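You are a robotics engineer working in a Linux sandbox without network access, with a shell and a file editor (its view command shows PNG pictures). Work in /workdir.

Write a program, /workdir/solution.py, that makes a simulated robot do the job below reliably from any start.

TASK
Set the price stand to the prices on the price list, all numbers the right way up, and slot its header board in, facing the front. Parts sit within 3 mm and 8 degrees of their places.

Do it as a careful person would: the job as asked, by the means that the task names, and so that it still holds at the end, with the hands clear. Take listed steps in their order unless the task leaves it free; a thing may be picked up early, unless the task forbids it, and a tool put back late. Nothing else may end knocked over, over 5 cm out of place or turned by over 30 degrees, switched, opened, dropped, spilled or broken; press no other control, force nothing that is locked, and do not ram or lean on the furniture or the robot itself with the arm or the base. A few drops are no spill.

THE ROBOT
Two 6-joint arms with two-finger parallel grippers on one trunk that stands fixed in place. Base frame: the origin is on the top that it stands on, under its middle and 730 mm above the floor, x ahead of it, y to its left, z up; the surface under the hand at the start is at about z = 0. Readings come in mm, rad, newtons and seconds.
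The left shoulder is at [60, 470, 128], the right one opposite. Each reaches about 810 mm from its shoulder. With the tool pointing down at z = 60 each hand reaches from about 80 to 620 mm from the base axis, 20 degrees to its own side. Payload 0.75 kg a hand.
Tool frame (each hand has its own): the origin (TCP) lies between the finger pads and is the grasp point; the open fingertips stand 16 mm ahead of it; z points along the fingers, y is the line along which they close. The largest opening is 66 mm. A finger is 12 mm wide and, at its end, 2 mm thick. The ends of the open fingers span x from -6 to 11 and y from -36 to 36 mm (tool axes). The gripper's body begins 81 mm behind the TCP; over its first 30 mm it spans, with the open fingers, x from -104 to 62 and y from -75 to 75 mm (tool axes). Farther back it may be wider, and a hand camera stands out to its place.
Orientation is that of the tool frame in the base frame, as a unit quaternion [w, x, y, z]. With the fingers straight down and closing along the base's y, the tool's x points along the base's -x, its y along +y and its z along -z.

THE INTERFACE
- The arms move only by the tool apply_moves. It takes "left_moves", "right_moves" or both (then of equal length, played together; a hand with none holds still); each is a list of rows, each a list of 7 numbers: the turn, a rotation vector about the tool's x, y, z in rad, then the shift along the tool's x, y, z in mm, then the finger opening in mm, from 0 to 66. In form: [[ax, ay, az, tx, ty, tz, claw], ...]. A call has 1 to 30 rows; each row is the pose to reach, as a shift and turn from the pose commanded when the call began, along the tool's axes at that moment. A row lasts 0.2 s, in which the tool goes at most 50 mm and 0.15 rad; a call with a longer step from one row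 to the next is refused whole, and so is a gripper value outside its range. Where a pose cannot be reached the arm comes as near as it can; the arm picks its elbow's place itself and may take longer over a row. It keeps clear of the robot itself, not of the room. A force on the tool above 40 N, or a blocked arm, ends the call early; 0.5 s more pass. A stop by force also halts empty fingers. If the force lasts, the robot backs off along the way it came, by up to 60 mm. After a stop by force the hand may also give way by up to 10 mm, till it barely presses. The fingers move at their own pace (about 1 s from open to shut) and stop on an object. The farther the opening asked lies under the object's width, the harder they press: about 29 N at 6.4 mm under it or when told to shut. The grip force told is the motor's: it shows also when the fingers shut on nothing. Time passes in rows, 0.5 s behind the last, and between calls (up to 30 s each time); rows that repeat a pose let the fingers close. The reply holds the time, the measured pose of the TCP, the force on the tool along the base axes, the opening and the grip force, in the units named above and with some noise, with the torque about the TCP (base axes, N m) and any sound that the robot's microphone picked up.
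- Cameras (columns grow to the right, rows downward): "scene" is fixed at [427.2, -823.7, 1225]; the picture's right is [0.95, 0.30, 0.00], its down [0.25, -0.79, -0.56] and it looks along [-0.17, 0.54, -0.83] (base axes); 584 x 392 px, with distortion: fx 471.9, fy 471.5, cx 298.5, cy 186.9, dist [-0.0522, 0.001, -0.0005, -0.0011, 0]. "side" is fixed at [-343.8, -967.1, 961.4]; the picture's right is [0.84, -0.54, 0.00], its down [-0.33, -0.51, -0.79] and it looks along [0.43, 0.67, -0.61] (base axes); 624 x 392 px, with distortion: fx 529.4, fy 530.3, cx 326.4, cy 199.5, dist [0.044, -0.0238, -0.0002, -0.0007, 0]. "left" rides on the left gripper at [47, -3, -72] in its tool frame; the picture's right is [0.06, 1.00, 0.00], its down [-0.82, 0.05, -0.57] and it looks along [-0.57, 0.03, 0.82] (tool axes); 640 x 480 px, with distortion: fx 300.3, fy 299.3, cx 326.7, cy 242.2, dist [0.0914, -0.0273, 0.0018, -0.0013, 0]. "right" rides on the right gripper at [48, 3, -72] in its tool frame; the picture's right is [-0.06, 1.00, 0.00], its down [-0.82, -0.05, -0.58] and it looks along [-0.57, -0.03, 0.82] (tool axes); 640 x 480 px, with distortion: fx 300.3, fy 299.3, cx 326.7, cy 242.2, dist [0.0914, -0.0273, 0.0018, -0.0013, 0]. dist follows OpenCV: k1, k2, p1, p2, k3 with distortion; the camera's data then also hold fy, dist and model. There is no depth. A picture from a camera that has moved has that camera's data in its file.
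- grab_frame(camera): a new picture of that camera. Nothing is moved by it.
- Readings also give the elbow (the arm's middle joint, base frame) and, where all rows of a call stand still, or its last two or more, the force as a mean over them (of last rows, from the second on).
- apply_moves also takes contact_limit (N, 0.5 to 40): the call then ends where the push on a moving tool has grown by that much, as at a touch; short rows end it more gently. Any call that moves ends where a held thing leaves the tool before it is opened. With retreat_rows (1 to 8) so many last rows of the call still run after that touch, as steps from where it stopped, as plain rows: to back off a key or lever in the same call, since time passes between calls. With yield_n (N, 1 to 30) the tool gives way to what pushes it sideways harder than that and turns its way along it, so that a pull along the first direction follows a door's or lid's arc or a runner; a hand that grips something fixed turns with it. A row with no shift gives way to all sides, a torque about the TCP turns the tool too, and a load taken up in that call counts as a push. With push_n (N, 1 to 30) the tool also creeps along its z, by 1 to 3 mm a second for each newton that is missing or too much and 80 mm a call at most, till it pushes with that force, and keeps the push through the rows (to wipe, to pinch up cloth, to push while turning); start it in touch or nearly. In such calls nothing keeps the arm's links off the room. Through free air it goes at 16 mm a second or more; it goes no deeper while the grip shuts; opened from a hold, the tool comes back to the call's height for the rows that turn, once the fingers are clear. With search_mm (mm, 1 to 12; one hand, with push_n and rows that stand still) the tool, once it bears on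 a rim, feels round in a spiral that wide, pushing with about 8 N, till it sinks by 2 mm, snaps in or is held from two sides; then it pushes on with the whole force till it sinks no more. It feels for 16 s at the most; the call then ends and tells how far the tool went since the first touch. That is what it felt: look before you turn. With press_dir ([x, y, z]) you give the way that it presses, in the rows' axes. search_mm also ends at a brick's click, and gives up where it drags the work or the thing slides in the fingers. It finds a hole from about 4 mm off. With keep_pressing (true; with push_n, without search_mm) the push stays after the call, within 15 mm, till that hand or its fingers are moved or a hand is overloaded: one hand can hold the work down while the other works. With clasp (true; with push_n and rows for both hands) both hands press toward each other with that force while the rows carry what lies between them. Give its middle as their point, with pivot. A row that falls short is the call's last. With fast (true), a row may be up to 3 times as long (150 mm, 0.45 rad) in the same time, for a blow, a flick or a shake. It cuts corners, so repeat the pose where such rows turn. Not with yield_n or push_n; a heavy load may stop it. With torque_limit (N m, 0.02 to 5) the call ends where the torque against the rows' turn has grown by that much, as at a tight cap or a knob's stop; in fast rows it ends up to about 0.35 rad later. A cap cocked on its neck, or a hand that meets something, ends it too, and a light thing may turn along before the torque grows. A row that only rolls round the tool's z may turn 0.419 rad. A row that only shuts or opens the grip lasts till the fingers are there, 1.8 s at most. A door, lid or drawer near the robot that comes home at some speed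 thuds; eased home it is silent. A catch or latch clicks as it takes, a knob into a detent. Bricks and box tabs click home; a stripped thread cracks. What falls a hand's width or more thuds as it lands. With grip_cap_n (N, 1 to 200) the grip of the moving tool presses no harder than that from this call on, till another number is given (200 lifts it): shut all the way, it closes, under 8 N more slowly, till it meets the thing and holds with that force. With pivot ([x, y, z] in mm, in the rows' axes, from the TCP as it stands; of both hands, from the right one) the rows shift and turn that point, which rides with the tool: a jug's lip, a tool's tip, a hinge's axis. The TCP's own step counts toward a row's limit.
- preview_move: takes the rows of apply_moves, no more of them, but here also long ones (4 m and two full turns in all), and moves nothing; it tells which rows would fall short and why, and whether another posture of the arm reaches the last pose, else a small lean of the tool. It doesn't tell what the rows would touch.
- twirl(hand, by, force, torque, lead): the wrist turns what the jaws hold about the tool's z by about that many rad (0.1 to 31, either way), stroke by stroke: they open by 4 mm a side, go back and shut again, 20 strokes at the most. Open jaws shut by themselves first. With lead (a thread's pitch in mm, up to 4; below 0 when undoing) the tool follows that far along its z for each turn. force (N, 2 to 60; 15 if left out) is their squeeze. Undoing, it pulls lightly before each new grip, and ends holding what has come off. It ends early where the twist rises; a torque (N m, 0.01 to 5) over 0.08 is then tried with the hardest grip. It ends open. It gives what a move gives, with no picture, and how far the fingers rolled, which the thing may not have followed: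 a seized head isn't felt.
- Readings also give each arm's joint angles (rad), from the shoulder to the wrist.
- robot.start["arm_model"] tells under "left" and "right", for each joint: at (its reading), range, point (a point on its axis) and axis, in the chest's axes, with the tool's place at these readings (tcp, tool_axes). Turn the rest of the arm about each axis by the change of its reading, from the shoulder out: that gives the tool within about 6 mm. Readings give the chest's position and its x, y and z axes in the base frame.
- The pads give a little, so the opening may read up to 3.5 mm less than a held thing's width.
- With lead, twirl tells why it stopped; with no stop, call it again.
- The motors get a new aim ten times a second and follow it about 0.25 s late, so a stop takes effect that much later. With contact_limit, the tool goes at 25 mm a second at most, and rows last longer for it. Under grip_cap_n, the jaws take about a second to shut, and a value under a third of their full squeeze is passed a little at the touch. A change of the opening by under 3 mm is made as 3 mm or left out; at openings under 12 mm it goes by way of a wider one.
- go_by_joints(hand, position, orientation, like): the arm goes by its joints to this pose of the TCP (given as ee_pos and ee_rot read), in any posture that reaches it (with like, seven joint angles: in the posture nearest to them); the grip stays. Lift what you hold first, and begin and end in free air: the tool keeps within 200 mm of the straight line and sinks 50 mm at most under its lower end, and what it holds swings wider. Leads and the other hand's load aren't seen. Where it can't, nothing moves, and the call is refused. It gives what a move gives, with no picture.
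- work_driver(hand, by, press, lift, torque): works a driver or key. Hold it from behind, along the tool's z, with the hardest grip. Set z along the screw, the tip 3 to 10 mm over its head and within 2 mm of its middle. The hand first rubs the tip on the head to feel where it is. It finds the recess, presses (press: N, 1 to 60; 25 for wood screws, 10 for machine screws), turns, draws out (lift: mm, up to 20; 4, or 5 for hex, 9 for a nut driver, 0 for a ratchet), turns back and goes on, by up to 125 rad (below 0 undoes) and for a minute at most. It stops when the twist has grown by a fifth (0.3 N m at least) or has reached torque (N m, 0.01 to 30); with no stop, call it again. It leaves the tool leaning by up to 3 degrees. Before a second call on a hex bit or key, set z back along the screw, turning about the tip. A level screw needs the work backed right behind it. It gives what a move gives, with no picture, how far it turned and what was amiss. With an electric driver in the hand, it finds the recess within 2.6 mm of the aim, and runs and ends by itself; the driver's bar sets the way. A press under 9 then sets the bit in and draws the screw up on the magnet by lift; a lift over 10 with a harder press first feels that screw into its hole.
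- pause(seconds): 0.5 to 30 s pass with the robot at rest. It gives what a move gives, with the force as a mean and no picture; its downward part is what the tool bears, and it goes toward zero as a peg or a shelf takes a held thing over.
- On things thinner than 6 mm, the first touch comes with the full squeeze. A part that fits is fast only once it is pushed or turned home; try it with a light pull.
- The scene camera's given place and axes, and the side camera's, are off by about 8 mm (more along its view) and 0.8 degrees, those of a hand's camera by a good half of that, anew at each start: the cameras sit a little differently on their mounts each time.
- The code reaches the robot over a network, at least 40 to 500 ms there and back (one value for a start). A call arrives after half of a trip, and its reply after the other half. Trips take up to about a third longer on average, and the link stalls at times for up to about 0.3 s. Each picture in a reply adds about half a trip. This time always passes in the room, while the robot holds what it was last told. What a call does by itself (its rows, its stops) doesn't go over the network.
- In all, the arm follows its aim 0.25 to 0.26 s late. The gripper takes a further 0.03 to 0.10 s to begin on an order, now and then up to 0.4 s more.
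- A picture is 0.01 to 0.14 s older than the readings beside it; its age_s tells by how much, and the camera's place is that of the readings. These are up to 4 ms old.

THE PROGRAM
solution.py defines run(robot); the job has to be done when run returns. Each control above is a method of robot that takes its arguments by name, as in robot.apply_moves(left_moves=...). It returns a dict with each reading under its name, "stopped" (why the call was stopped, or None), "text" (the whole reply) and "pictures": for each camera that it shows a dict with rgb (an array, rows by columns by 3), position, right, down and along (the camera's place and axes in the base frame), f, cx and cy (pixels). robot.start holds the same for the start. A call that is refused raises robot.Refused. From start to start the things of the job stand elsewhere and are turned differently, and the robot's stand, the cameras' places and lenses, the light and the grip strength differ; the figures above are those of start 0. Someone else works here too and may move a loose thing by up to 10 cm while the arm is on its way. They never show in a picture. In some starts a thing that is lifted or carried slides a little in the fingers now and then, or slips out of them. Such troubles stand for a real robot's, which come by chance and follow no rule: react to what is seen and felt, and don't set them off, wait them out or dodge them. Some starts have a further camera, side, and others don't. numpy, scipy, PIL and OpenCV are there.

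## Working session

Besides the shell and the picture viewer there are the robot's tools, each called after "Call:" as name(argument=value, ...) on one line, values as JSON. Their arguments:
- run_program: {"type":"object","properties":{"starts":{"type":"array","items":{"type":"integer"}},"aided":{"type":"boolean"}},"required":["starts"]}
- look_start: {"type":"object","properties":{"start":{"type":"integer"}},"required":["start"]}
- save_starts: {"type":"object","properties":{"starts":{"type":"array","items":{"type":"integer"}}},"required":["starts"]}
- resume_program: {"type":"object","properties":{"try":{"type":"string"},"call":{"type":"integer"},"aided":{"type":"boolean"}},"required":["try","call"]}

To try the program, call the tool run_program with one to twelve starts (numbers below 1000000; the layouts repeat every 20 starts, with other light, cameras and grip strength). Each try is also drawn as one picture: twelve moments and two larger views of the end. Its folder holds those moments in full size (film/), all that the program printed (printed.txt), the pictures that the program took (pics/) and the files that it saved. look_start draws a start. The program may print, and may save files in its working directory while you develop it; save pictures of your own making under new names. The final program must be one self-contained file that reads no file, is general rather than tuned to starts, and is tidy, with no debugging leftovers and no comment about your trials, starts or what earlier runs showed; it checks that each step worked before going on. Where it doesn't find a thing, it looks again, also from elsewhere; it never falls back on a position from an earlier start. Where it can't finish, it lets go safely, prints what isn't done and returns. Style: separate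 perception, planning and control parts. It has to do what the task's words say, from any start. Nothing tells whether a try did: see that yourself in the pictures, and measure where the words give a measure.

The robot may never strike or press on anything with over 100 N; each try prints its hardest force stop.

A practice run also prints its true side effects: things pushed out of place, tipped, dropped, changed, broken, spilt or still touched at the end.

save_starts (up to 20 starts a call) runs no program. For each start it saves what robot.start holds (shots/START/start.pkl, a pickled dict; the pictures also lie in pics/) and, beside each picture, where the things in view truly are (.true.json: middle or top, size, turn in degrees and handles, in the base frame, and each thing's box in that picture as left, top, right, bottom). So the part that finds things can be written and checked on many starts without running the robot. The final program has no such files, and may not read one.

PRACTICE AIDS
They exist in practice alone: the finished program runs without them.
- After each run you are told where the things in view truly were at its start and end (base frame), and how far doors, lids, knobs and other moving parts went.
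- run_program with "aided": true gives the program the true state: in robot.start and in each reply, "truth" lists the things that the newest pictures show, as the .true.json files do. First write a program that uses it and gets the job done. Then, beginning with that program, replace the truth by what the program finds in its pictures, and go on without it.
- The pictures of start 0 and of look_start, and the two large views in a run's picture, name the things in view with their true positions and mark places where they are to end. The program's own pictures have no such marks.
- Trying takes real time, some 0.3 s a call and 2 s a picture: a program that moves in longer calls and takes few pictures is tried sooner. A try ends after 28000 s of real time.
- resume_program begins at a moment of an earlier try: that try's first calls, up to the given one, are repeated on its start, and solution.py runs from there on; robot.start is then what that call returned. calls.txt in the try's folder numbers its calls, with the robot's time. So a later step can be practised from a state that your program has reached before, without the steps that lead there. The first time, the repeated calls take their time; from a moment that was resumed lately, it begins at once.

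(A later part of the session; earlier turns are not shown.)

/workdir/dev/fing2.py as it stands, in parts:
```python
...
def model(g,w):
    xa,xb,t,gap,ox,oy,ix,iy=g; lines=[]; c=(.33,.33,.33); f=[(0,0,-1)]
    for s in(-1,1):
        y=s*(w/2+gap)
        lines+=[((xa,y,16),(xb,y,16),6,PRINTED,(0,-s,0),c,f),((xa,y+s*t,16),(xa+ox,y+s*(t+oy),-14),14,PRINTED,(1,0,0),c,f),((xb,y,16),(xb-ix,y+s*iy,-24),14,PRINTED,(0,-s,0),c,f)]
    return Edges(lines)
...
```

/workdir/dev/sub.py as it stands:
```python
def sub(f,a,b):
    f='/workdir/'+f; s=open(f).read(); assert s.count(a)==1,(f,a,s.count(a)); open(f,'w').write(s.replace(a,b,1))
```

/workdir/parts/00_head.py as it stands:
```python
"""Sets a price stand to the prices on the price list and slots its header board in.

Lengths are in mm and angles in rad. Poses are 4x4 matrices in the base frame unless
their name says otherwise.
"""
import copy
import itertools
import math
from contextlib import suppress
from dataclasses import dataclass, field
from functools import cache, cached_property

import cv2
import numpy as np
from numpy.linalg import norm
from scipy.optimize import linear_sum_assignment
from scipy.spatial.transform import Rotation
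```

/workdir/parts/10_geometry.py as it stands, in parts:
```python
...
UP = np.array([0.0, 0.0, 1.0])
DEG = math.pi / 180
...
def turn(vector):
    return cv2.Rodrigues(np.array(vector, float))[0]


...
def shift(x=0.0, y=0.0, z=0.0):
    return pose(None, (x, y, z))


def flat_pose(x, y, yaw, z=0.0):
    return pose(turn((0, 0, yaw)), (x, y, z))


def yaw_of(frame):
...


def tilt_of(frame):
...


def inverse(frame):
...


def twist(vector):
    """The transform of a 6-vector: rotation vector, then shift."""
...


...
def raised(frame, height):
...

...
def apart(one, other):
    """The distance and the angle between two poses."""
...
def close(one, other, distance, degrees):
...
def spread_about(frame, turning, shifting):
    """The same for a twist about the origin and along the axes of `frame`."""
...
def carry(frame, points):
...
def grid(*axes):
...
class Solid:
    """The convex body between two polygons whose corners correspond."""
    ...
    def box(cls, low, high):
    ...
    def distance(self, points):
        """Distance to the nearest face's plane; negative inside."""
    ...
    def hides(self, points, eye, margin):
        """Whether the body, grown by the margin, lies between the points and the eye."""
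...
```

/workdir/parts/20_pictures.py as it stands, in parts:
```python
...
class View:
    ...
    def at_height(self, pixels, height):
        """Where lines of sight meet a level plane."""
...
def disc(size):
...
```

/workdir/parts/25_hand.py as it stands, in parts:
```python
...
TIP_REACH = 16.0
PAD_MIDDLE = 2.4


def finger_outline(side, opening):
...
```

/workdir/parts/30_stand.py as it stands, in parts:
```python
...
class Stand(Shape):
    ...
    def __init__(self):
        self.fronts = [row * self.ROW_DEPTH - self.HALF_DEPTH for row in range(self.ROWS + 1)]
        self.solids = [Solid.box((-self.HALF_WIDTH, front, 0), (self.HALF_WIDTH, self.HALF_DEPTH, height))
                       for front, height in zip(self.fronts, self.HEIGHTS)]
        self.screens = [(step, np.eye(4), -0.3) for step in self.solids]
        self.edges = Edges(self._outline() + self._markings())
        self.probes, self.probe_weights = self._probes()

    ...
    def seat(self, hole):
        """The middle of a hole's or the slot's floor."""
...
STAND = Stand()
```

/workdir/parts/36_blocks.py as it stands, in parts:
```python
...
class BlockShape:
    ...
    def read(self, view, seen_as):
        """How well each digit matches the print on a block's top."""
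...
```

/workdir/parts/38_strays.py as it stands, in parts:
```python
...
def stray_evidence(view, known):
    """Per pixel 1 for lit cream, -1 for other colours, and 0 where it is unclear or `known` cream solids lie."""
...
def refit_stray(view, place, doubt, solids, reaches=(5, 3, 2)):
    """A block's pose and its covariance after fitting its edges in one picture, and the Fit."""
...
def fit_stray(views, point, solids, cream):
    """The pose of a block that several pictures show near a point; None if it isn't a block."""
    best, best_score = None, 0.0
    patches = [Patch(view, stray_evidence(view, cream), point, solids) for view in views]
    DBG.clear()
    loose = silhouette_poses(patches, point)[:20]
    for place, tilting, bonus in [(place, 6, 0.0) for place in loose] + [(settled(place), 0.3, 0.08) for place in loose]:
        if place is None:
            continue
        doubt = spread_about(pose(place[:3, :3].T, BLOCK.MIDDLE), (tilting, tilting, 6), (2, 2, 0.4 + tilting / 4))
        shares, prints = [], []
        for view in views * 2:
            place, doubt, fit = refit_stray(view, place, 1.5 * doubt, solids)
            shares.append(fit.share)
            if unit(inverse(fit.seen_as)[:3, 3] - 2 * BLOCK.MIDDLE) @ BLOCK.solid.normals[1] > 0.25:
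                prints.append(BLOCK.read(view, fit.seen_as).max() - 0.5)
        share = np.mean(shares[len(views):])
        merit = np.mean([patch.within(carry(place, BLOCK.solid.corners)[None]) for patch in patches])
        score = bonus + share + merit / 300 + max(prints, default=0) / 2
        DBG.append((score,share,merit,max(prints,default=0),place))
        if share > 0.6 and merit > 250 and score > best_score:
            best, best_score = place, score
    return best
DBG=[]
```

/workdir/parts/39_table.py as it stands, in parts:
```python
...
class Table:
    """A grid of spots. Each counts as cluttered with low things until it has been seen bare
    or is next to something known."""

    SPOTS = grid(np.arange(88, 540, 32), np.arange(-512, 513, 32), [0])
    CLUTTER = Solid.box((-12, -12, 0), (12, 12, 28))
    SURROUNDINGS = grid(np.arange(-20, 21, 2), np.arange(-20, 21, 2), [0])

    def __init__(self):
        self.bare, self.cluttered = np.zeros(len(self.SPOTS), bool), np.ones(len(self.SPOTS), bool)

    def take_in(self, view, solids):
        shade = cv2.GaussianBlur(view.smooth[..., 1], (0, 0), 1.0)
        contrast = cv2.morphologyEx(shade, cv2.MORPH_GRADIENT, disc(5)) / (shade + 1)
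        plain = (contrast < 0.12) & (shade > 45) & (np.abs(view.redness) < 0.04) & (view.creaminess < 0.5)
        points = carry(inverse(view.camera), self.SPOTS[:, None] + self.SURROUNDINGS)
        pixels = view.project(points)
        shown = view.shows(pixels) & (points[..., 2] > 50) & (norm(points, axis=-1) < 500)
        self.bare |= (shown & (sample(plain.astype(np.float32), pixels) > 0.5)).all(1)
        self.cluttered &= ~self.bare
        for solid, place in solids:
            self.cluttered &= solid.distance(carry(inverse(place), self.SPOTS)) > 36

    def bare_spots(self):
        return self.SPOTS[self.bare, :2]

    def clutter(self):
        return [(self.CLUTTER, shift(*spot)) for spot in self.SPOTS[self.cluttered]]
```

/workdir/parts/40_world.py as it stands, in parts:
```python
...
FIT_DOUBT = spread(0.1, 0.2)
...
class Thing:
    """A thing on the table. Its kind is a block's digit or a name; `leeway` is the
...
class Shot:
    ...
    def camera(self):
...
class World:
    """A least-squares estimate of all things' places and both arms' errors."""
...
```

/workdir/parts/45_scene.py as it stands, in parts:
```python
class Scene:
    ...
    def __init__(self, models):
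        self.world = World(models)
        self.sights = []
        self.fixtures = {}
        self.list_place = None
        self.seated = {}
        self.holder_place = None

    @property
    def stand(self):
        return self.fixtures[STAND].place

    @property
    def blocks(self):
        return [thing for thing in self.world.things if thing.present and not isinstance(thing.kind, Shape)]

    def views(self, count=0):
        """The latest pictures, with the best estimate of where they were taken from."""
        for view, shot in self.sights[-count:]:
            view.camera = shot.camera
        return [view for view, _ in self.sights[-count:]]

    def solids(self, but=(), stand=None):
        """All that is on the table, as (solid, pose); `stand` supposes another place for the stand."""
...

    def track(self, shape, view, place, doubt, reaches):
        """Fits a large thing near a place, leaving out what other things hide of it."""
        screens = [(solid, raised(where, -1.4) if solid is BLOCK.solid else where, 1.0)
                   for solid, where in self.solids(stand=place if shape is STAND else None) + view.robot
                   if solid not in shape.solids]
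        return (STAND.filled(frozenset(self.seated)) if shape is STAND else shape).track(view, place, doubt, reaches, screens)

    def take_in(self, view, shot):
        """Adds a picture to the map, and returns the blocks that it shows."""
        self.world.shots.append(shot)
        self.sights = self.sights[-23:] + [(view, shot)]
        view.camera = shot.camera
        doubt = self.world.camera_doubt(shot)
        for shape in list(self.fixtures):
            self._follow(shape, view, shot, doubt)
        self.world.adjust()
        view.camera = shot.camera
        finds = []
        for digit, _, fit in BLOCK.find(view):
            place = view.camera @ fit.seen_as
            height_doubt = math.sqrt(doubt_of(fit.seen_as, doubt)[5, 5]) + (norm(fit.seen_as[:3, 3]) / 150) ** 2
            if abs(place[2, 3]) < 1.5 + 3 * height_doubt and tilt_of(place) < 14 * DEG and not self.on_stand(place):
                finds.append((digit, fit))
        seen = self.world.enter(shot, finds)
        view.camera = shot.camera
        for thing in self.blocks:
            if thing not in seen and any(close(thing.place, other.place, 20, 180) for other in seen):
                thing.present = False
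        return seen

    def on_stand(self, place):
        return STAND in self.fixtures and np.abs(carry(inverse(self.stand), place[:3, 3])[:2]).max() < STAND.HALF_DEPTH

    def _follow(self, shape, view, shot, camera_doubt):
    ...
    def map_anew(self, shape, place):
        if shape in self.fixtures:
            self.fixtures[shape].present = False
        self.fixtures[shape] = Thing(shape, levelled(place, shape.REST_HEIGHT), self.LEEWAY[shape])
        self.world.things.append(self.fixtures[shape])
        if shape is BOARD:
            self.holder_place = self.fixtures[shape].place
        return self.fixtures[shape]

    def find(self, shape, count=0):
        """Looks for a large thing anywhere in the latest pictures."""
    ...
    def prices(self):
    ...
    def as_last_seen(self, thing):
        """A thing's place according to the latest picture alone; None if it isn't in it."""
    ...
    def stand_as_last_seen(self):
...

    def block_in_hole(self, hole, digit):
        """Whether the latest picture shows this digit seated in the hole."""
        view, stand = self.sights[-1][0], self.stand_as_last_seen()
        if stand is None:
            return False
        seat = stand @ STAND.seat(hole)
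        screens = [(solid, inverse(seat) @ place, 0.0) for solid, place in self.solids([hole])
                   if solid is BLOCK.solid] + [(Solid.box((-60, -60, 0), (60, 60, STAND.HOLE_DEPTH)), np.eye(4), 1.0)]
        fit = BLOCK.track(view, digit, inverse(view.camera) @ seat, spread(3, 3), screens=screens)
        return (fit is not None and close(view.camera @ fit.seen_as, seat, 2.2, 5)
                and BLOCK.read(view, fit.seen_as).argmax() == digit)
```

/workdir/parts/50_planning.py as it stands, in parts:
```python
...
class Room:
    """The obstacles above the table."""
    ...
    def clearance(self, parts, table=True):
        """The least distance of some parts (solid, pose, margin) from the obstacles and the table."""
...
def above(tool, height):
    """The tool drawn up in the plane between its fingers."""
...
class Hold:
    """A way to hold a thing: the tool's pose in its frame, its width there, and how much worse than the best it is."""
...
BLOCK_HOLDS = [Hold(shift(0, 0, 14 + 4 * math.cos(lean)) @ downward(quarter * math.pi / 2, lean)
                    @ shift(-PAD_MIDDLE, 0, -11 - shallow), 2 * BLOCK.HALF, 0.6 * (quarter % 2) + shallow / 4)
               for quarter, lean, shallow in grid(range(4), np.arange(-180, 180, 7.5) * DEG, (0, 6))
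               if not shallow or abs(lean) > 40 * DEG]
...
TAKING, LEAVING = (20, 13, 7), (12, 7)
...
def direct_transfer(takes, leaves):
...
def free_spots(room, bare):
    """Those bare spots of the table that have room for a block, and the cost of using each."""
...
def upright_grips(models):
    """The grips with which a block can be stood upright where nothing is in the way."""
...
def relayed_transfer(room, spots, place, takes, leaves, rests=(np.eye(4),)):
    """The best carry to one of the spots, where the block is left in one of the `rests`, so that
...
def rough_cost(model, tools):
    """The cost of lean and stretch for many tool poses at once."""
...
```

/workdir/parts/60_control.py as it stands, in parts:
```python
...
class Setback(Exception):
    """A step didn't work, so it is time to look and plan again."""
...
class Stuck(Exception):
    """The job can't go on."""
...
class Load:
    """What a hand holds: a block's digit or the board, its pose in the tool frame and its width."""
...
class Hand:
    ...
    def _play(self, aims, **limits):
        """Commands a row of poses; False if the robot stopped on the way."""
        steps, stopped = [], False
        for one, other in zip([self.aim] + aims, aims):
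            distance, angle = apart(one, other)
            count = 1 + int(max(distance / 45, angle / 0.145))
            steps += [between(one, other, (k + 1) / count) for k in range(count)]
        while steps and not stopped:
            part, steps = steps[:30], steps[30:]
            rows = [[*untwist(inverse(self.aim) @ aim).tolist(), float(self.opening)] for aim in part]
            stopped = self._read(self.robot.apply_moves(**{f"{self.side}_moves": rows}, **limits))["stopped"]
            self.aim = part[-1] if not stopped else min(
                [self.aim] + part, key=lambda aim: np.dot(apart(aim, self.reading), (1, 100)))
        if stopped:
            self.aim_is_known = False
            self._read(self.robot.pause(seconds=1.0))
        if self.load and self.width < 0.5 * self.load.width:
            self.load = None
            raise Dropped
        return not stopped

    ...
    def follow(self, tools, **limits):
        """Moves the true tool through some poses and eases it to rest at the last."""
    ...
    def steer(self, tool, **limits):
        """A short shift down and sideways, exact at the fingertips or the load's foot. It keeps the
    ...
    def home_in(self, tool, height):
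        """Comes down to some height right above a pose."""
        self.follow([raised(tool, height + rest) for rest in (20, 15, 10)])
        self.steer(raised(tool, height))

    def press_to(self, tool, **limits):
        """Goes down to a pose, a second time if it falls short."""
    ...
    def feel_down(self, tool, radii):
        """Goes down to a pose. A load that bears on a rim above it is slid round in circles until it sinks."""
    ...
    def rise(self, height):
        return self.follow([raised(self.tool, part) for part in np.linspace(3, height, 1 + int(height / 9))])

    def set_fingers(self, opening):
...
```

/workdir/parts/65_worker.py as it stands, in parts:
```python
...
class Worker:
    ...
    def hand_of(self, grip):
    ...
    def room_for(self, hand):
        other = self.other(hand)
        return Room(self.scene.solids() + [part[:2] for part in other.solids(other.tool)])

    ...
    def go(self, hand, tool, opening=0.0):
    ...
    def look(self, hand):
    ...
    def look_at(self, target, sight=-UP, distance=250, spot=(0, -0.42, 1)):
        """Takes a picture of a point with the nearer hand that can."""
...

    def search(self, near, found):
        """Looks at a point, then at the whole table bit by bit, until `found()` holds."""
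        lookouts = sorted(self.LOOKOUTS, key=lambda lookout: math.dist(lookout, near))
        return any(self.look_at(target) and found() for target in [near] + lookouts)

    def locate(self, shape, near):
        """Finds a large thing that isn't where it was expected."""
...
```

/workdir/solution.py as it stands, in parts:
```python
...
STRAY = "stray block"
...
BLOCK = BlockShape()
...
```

View /workdir/v/a.png

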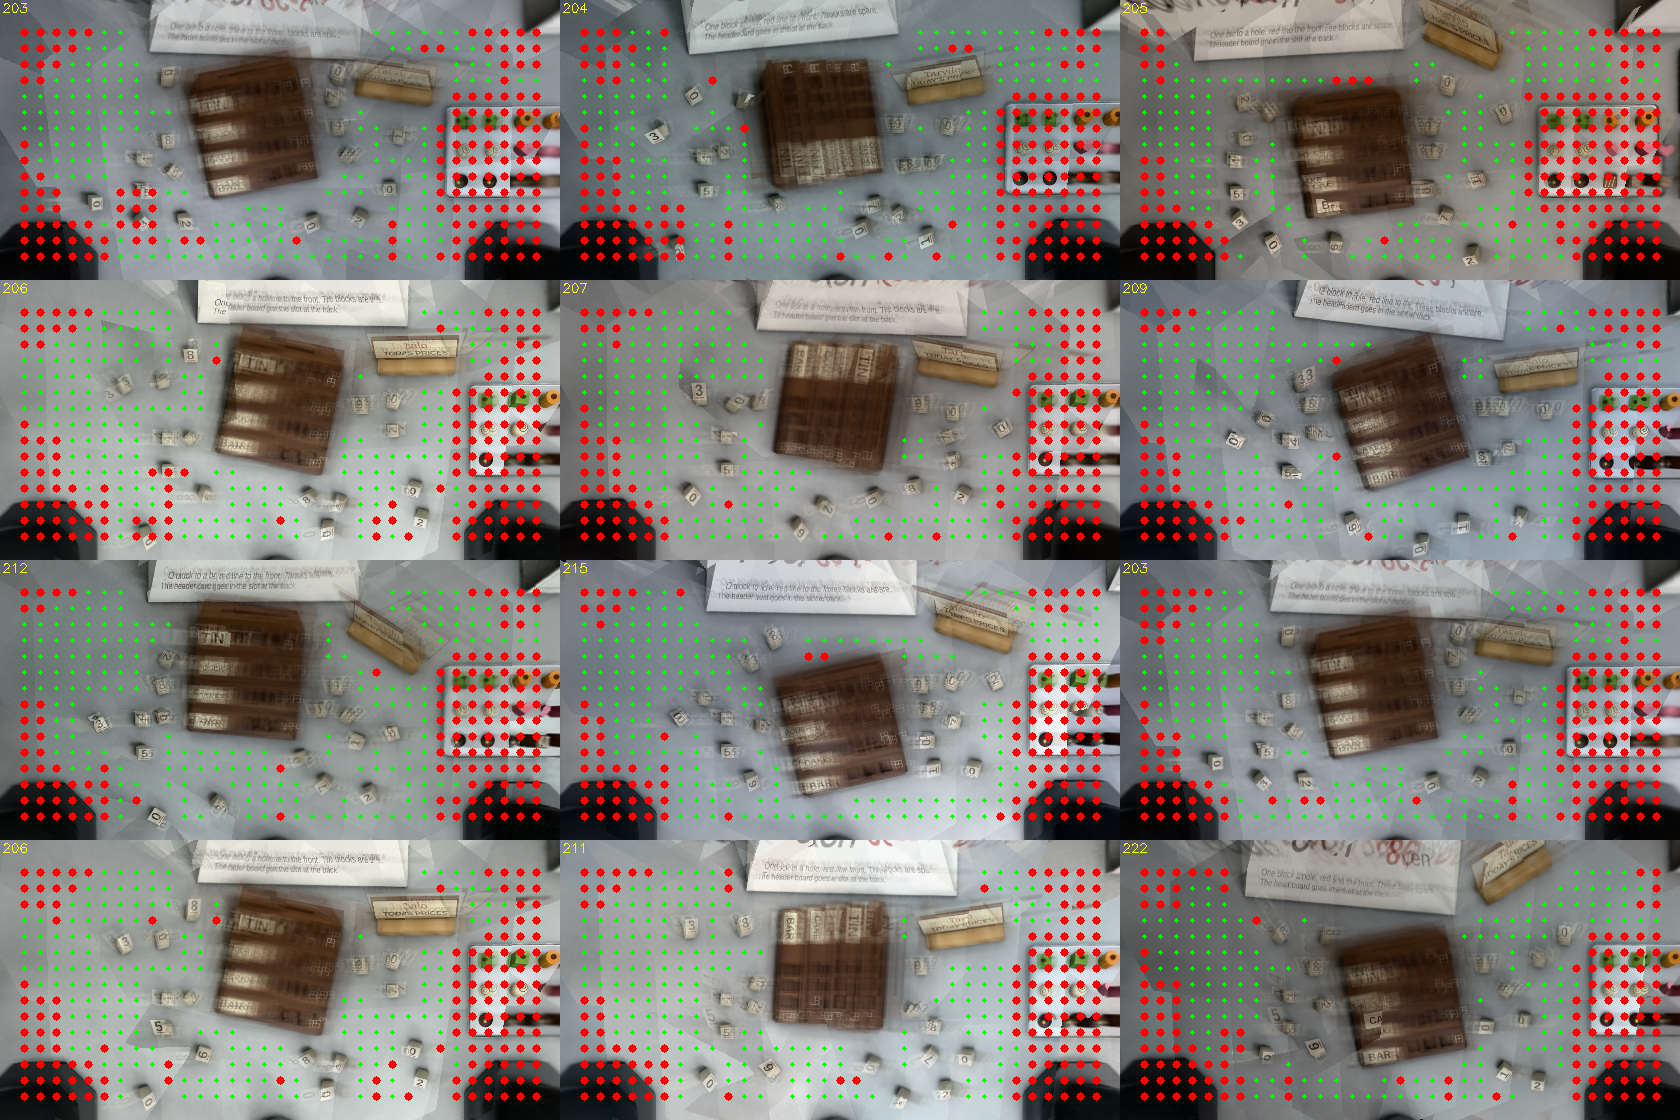

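```bash
cd /workdir && grep -h STOPPED runs/*/log.txt | cut -c1-260 | head; grep -h -i "stopped in" runs/*/calls.txt | cut -c1-250 | head -5
cd dev && python3 - <<'E'
from sub import sub
f='parts/00_head.py'
sub(f,"from scipy.optimize","from scipy.ndimage import binary_opening\nfrom scipy.optimize")
f='parts/39_table.py'
sub(f,"    SPOTS = grid(np.arange(88, 540, 32), np.arange(-512, 513, 32), [0])\n","    XS, YS = np.arange(88, 540, 32), np.arange(-512, 513, 32)\n    SPOTS = grid(XS, YS, [0])\n")
sub(f,'''        return [(self.CLUTTER, shift(*spot)) for spot in self.SPOTS[self.cluttered]]
''','''        patches = binary_opening(self.cluttered.reshape(len(self.XS), -1), np.ones((2, 2)))
        return [(self.CLUTTER, shift(*spot)) for spot in self.SPOTS[patches.ravel()]]

    def is_clear_at(self, point):
        distances = norm((self.SPOTS - point)[:, :2], axis=1)
        return distances.min() < 70 and not self.cluttered[distances.argmin()]
''')
f='parts/38_strays.py'
sub(f,"    DBG.clear()\n","")
sub(f,"        DBG.append((score,share,merit,max(prints,default=0),place))\n","")
sub(f,"DBG=[]\n","")
sub(f,"share > 0.6 and merit > 250","share > 0.62 and merit > 180")
f='parts/30_stand.py'
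sub(f,'''        self.screens = [(step''','''        self.label_solid = Solid.box((*np.divide(self.LABEL, -2), -1), (*np.divide(self.LABEL, 2), 0))
        self.screens = [(step''')
f='parts/45_scene.py'
sub(f,'''        self.world = World(models)
''','''        self.world, self.table = World(models), Table()
''')
sub(f,'''    def track(self, shape''','''    def obstacles(self, but=()):
        return self.solids(but) + self.table.clutter()

    def track(self, shape''')
sub(f,'''            if abs(place[2, 3]) < 1.5 + 3 * height_doubt and tilt_of(place) < 14 * DEG and not self.on_stand(place):
''','''            if abs(place[2, 3]) < 1.5 + 3 * height_doubt and tilt_of(place) < 14 * DEG and not self._on_stand(view, place):
''')
sub(f,'''        return seen

    def on_stand(self, place):
        return STAND in self.fixtures and np.abs(carry(inverse(self.stand), place[:3, 3])[:2]).max() < STAND.HALF_DEPTH
''','''        self.table.take_in(view, self.solids())
        return seen

    def _on_stand(self, view, place):
        """Whether the line of sight to a block's foot meets the stand."""
        if STAND not in self.fixtures:
            return False
        foot, eye = carry(inverse(self.stand), [place[:3, 3] * (1, 1, 0) + UP, view.camera[:3, 3]])
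        return any(step.hides(foot[None], eye, 0.0)[0] for step in STAND.solids)
''')
sub(f,'''            self.holder_place = self.fixtures[shape].place
        return''','''            self.holder_place = self.fixtures[shape].place
        for thing in self.blocks:
            thing.present = shape.solids[0].distance(carry(inverse(place) @ thing.place, 5 * UP)) > 7
        return''')
sub(f,'''    def block_in_hole(self, hole, digit):
        """Whether the latest picture shows this digit seated in the hole."""
        view, stand = self.sights[-1][0], self.stand_as_last_seen()
''','''    def block_as_last_seen(self, thing):
        if thing.kind is not STRAY:
            return self.as_last_seen(thing)
        place, _, fit = refit_stray(self.views(1)[0], thing.place, spread_about(shift(*BLOCK.MIDDLE), 1.5, 1.2),
                                    self.solids([thing]), (9, 6, 3, 2))
        return place if len(fit.agreeing) >= 12 and fit.share > 0.55 else None

    def _cream_solids(self):
        return self.solids([STAND]) + [(STAND.label_solid, self.stand @ STAND.label(row)) for row in range(STAND.ROWS)]

    def suspects(self):
        """Where the latest picture shows something cream that may be a fallen block."""
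        view, points = self.views(1)[0], []
        mask = (stray_evidence(view, self._cream_solids()) > 0.5).astype(np.uint8)
        _, labels, stats, middles = cv2.connectedComponentsWithStats(cv2.morphologyEx(mask, cv2.MORPH_OPEN, disc(7)))
        thickness = 2 * cv2.distanceTransform(mask, cv2.DIST_L2, 3)
        for label, middle in enumerate(middles[1:], 1):
            ray = np.vstack([view.at_height([middle], height) for height in range(70, 13, -2)])
            feet = carry(inverse(self.stand), ray - BLOCK.MIDDLE)
            point = next(iter(ray[np.any([step.distance(feet) < 0 for step in STAND.solids], 0)]), ray[-1])
            scale = carry(inverse(view.camera), point)[2] / view.focal[0]
            if (scale < 1.4 and 100 < stats[label, cv2.CC_STAT_AREA] * scale ** 2 < 3000
                    and thickness[labels == label].max() * scale > 8 and self.table.is_clear_at(point)):
                points.append(point)
        return points

    def map_stray(self, point, count):
        """Maps the block, if it is one, that the latest pictures show near a point."""
        place = fit_stray(self.views(count), point, self.solids(), self._cream_solids())
        if place is not None and not any(solid is BLOCK.solid and math.dist(*(carry(frame, BLOCK.MIDDLE) for frame in (place, where))) < 16
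                                         for solid, where in self.solids()):
            self.add_stray(place)

    def add_stray(self, place):
        self.world.things.append(Thing(STRAY, place, FIT_DOUBT))

    def block_in_hole(self, hole):
        """Whether the latest picture shows the right digit seated in a hole."""
        view, stand, digit = self.sights[-1][0], self.stand_as_last_seen(), self.seated[hole]
''')
f='parts/60_control.py'
sub(f,'''            self.aim = part[-1] if not stopped else min(
                [self.aim] + part, key=lambda aim: np.dot(apart(aim, self.reading), (1, 100)))
''','''            self.aim = self.reading if stopped else part[-1]
''')
sub(f,'''        self.follow([raised(tool, height + rest) for rest in (20, 15, 10)])
        self.steer(raised(tool, height))''','''        self.follow([above(tool, height + rest) for rest in (20, 15, 10)])
        self.steer(above(tool, height))''')
sub(f,"self.follow([raised(self.tool, part) for","self.follow([above(self.tool, part) for")
f='parts/65_worker.py'
s=open('/workdir/'+f).read().replace('self.scene.solids()','self.scene.obstacles()'); open('/workdir/'+f,'w').write(s)
sub(f,'''    def search(self, near, found):
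        """Looks at a point, then at the whole table bit by bit, until `found()` holds."""
        lookouts = sorted(self.LOOKOUTS, key=lambda lookout: math.dist(lookout, near))
        return any(self.look_at(target) and found() for target in [near] + lookouts)
''','''    def search(self, near, found, most=None):
        """Looks at a point, then at the whole table bit by bit and again from closer, until `found()` holds."""
        targets = [near] + sorted(self.LOOKOUTS, key=lambda lookout: math.dist(lookout, near))
        looks = [(target, -UP, distance) for distance in (250, 180) for target in targets]
        return any(self.look_at(*look) and found() for look in looks[:most])

    def examine(self, examined):
        """Looks from three sides at each new suspect in the latest picture, and maps those that are blocks."""
        for point in self.scene.suspects():
            if all(math.dist(point, other) > 20 for other in examined):
                examined.append(point)
                count = sum(self.look_at(point, turn((0, 0, angle * DEG)) @ (0.55, 0, -0.83), 170) for angle in (0, 120, 240))
                self.scene.map_stray(point, max(count, 2))
''')
E
cat > ../parts/68_setter.py <<'E'
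# ======================================================================
# The job: what blocks and board have in common
# ======================================================================

class Setter:
    """Chooses grips, lowers loads into their places and lets go of them."""

    HOLDS, LEAVING_GAPS = (), ()

    def __init__(self, worker):
        self.worker, self.scene = worker, worker.scene
        self.tried = []

    def room(self, *but):
        return Room(self.scene.obstacles(but))

    def grips(self, room, place, gaps):
        """The grips at a place; those that have been tried there before cost more."""
        found = grips(self.worker.models, room, place, self.HOLDS, gaps)
        for grip in found:
            grip.cost += sum(model is grip.model and close(tool, place @ grip.hold.tool, 12, 12) for model, tool in self.tried)
        return sorted(found, key=lambda grip: grip.cost)

    def leaving(self, hand, place, room=None):
        """The grip with which the load, as it lies in the hand, could be left at a place."""
        options = grips([hand.model], room or self.room(), place, [hand.load.hold], self.LEAVING_GAPS, strict=False)
        return options[0] if options else None

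    @staticmethod
    def sink(hand, mouth, depth):
        """Lowers the load from just above a hole's mouth to its floor; False if it stays on the rim."""
        tool = mouth @ hand.load.hold.tool
        return (hand.feel_down(raised(tool, -6), (2.5, 4))
                and hand.feel_down(raised(hand.tool, tool[2, 3] - depth - 1 - hand.tool[2, 3]), [2.5]))

    @staticmethod
    def let_go(hand, opening):
        hand.set_fingers(opening)
        hand.rise(45)
E
cat > ../parts/70_job.py <<'E'
# ======================================================================
# The job: setting the numbers
# ======================================================================

class BlockSetter(Setter):
    """Brings the number blocks into their holes. A step is (block, hole, Transfer)."""

    HOLDS, LEAVING_GAPS = BLOCK_HOLDS, LEAVING

    def __init__(self, worker):
        super().__init__(worker)
        self.prices = {}

    @property
    def open_holes(self):
        return [hole for hole in self.prices if hole not in self.scene.seated]

    def takes(self, thing):
        return self.grips(self.room(thing), thing.place, TAKING)

    def relay(self, thing, takes, leaves, **how):
        room = self.room(thing)
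        return relayed_transfer(room, free_spots(room, self.scene.table.bare_spots()), thing.place, takes, leaves, **how)

    def righting_step(self, things):
        """Stands one of some blocks upright on a free spot, or lays it where that can be done next."""
        leaves = upright_grips(self.worker.models)
        for thing in things:
            takes = self.takes(thing)
            if plan := self.relay(thing, takes, leaves) or self.relay(thing, takes, leaves, rests=BLOCK.lying):
                return thing, None, plan
        return None

    def setting_step(self):
        """Brings a block to its hole, or to a spot from which it can get there."""
        scene, worker, room = self.scene, self.worker, self.room()
        leaves = {hole: self.grips(room, scene.stand @ STAND.seat(hole), LEAVING) for hole in self.open_holes}
        options = []
        for thing in scene.blocks:
            holes = [hole for hole in leaves if self.prices[hole] == thing.kind and leaves[hole]]
            if holes and (takes := self.takes(thing)):
                options += [(thing, hole, takes, direct_transfer(takes, leaves[hole])) for hole in holes]
        direct = [(thing, hole, plan) for thing, hole, _, plan in options if plan and plan.cost < 2.6]
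        if direct:
            return min(direct, key=lambda option: option[2].take.cost - 0.8 * option[2].leave.cost
                       + (worker.hand_of(option[2].take) in worker.parked))
        for thing, hole, takes, plan in sorted(options, key=lambda option: option[2][0].cost):
            relay = self.relay(thing, takes, leaves[hole])
            if relay or plan:
                return thing, hole, plan if plan and not (relay and relay.cost < plan.cost) else relay
        return None

    def freeing_step(self):
        """Moves the nearest neighbour of a block that there is no room to grip; spare blocks stay."""
        scene, wanted = self.scene, {STRAY, *(self.prices[hole] for hole in self.open_holes)}
        for thing in (thing for thing in scene.blocks if thing.kind in wanted):
            places = {other: other.place for other in scene.blocks if other is not thing and other.kind in wanted}
            places.update({hole: scene.stand @ STAND.seat(hole) for hole in self.prices if hole in scene.seated})
            for other in sorted(places, key=lambda other: apart(places[other], thing.place)[0]):
                if close(places[other], thing.place, 65, 180) and self.grips(self.room(other), places[other], TAKING):
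                    return self.righting_step([scene.unseat(other) if other in scene.seated else other])
        return None

    def choose(self):
        strays = [thing for thing in self.scene.blocks if thing.kind is STRAY]
        if strays and (step := self.righting_step(strays) or self.freeing_step()):
            return step
        return self.setting_step() or self.freeing_step()

    def take(self, thing, grip):
        worker, hand = self.worker, self.worker.hand_of(grip)
        self.tried.append((grip.model, thing.place @ grip.hold.tool))
        worker.go(hand, above(thing.place @ grip.hold.tool, 44), grip.hold.width + TAKING[0])
        worker.look(hand)
        place = self.scene.block_as_last_seen(thing) if thing.present else None
        if place is None:
            thing.present = False
            raise Setback("the block has gone")
        options = grips([hand.model], self.room(thing), place, [grip.hold], TAKING, strict=False)
        if not options:
            raise Setback("there is no room for the fingers")
        tool, hand.opening, thing.present = place @ grip.hold.tool, options[0].opening, False
        hand.home_in(tool, 20)
        hand.press_to(tool, contact_limit=15)
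        if any(close(hand.tool, raised(tool, -depth), 3.5, 3) for depth in (0, 3)):
            hand.set_fingers(0)
        if not -4 < hand.width - grip.hold.width < 2:
            self.let_go(hand, options[0].opening)
            raise Setback("the block wasn't gripped")
        in_hand = inverse(hand.tool) @ place
        in_hand[1, 3] = inverse(grip.hold.tool)[1, 3]
        hand.load = Load(thing.kind, in_hand, hand.width)
        hand.rise(25)

    def measure_load(self, hand):
        """Looks at the held block and at what lies under it; False if its digit can't be made out."""
        self.worker.look(hand)
        view, load = self.scene.views(1)[0], hand.load
        starts = [load.pad @ twist(np.array([0, angle * DEG, 0, x, 0, z])) @ inverse(load.pad)
                  for angle, x, z in sorted(grid((0, -20, 20), (0, -5, 5), (0, 5)), key=np.count_nonzero)]
        fit = load.kind is not STRAY and BLOCK.track(view, load.kind, inverse(hand.model.mount) @ load.in_hand,
                                                     spread_about(load.pad, (2, 15, 2), (5, 0.7, 5)), starts)
        if fit:
            load.in_hand = hand.model.mount @ fit.seen_as
        return bool(fit)

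    def insert(self, hand, hole):
        worker, scene, load = self.worker, self.scene, hand.load
        self.tried.append((hand.model, scene.stand @ STAND.seat(hole) @ load.hold.tool))
        stand_is_fresh = False
        for _ in range(4):
            worker.go(hand, raised(scene.stand @ STAND.mouth(*hole), 30) @ load.hold.tool)
            measured = self.measure_load(hand)
            stand = scene.stand_as_last_seen()
            if stand is None and not stand_is_fresh:
                worker.locate(STAND, scene.stand[:3, 3])
                stand_is_fresh = True
                continue
            stand = scene.stand if stand is None else stand
            mouth, grip = stand @ STAND.mouth(*hole), self.leaving(hand, stand @ STAND.seat(hole))
            if grip is None or not measured:
                break
            if close(hand.tool @ load.in_hand, raised(mouth, 30), 12, 8):
                hand.home_in(mouth @ load.hold.tool, 4)
                if self.sink(hand, mouth, STAND.HOLE_DEPTH):
                    self.let_go(hand, grip.opening)
                    scene.seated[hole] = load.kind
                    worker.look(hand)
                    self.inspect([hole])
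                    return
                hand.rise(25)
        raise Setback("the block didn't go in")

    def inspect(self, holes):
        """Makes sure of the digits in some holes; a hole counts as open again unless some picture shows it right."""
        scene, confirmed = self.scene, set()
        for hole in holes:
            for sight in (None, (0, 0.35, -0.94), (0.4, 0.2, -0.89), (-0.4, 0.2, -0.89)):
                top = carry(scene.stand @ STAND.seat(hole), 2 * BLOCK.MIDDLE)
                if hole not in confirmed and (sight is None or self.worker.look_at(top, scene.stand[:3, :3] @ sight, 180)):
                    confirmed.update(other for other in holes if other not in confirmed and scene.block_in_hole(other))
        for hole in set(holes) - confirmed:
            del scene.seated[hole]

    def set_down(self, hand, place):
        self.worker.go(hand, above(place @ hand.load.hold.tool, 40))
        self.measure_load(hand)
        tool, grip = place @ hand.load.hold.tool, self.leaving(hand, place)
        if grip is None or self.room().clearance([(BLOCK.solid, place, 0.0)], table=False) < 4:
            raise Setback("there is no room for the block")
        hand.follow([above(tool, height) for height in (28, 16, 7)])
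        hand.press_to(raised(tool, -0.5))
        self.let_go(hand, grip.opening)
        self.worker.look(hand)

    def put_aside(self, hand):
        """Leaves a held block on a free spot of the table near by, upright if that can be."""
        room, now = self.room(), hand.tool @ hand.load.in_hand
        places = [(cost + math.dist((x, y), now[:2, 3]) / 200 + tilt_of(rest), flat_pose(x, y, yaw_of(now) + turned) @ rest)
                  for x, y, cost in free_spots(room, self.scene.table.bare_spots())
                  for turned in np.arange(0, 360, 60) * DEG for rest in (np.eye(4), *BLOCK.lying)]
        tools = np.array([place for _, place in places]).reshape(-1, 4, 4) @ hand.load.hold.tool
        costs = rough_cost(hand.model, tools) + [cost + apart(place, now)[1] / 2 for cost, place in places]
        possible = (places[k][1] for k in np.argsort(costs) if hand.load and self.leaving(hand, places[k][1], room))
        for place in itertools.islice(possible, 6):
            with suppress(Setback):
                self.set_down(hand, place)

    def count(self):
        return len(self.scene.blocks) + len(self.scene.seated)

    def search(self, near, found, most=None):
        """Looks for blocks, upright or fallen, until `found()` holds."""
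        examined = []
        return self.worker.search(near, lambda: found() or self.worker.examine(examined) or found(), most)

    def perform(self, thing, hole, plan):
        """Carries out a step, and looks for the block if it isn't accounted for afterwards."""
        hand, count = self.worker.hand_of(plan.take), self.count()
        with suppress(Setback):
            self.take(thing, plan.take)
            if plan.via is None:
                self.insert(hand, hole)
            else:
                self.set_down(hand, plan.via)
        if hand.load:
            self.put_aside(hand)
        if hand.load:
            raise Stuck("there is nowhere to leave a block")
        if self.count() < count:
            self.search(hand.let_go_at * (1, 1, 0) + BLOCK.MIDDLE, lambda: self.count() >= count, 5)

    def run(self):
        for _ in range(5 * len(self.prices)):
            if not self.open_holes:
                self.inspect(list(self.prices))
            step = self.choose()
            if not (step or self.open_holes):
                return
            if not (step or self.search(self.scene.stand[:3, 3], self.choose)):
                raise Stuck("a block is missing or out of reach")
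            self.perform(*step or self.choose())
        raise Stuck("too many steps have failed")
E
python3 - <<'E'
from sub import sub
f='parts/45_scene.py'
sub(f,'''        if place is not None and not any(solid is BLOCK.solid and math.dist(*(carry(frame, BLOCK.MIDDLE) for frame in (place, where))) < 16
                                         for solid, where in self.solids()):
            self.add_stray(place)

    def add_stray(self, place):
        self.world.things.append(Thing(STRAY, place, FIT_DOUBT))
''','''        if place is not None and all(solid.distance(carry(inverse(where) @ place, BLOCK.MIDDLE)) > 3
                                     for solid, where in self.solids()):
            self.world.things.append(Thing(STRAY, place, FIT_DOUBT))

    def unseat(self, hole):
        """Has a seated block count as one that lies about."""
        del self.seated[hole]
        self.world.things.append(Thing(STRAY, self.stand @ STAND.seat(hole), FIT_DOUBT))
        return self.world.things[-1]
''')
f='parts/60_control.py'
sub(f,'''    @property
    def pad(self):''','''    @property
    def hold(self):
        return Hold(inverse(self.in_hand), self.width + PAD_GIVE, 0.0)

    @property
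    def pad(self):''')
sub('parts/25_hand.py',"PAD_MIDDLE = 2.4\n","PAD_MIDDLE = 2.4\nPAD_GIVE = 1.2\n")
E
```

```text
356 1007.8   STOPPED apply_moves stopped in row 24 (right hand): the held thing left the tool; the commanded pose is now the measured one
```

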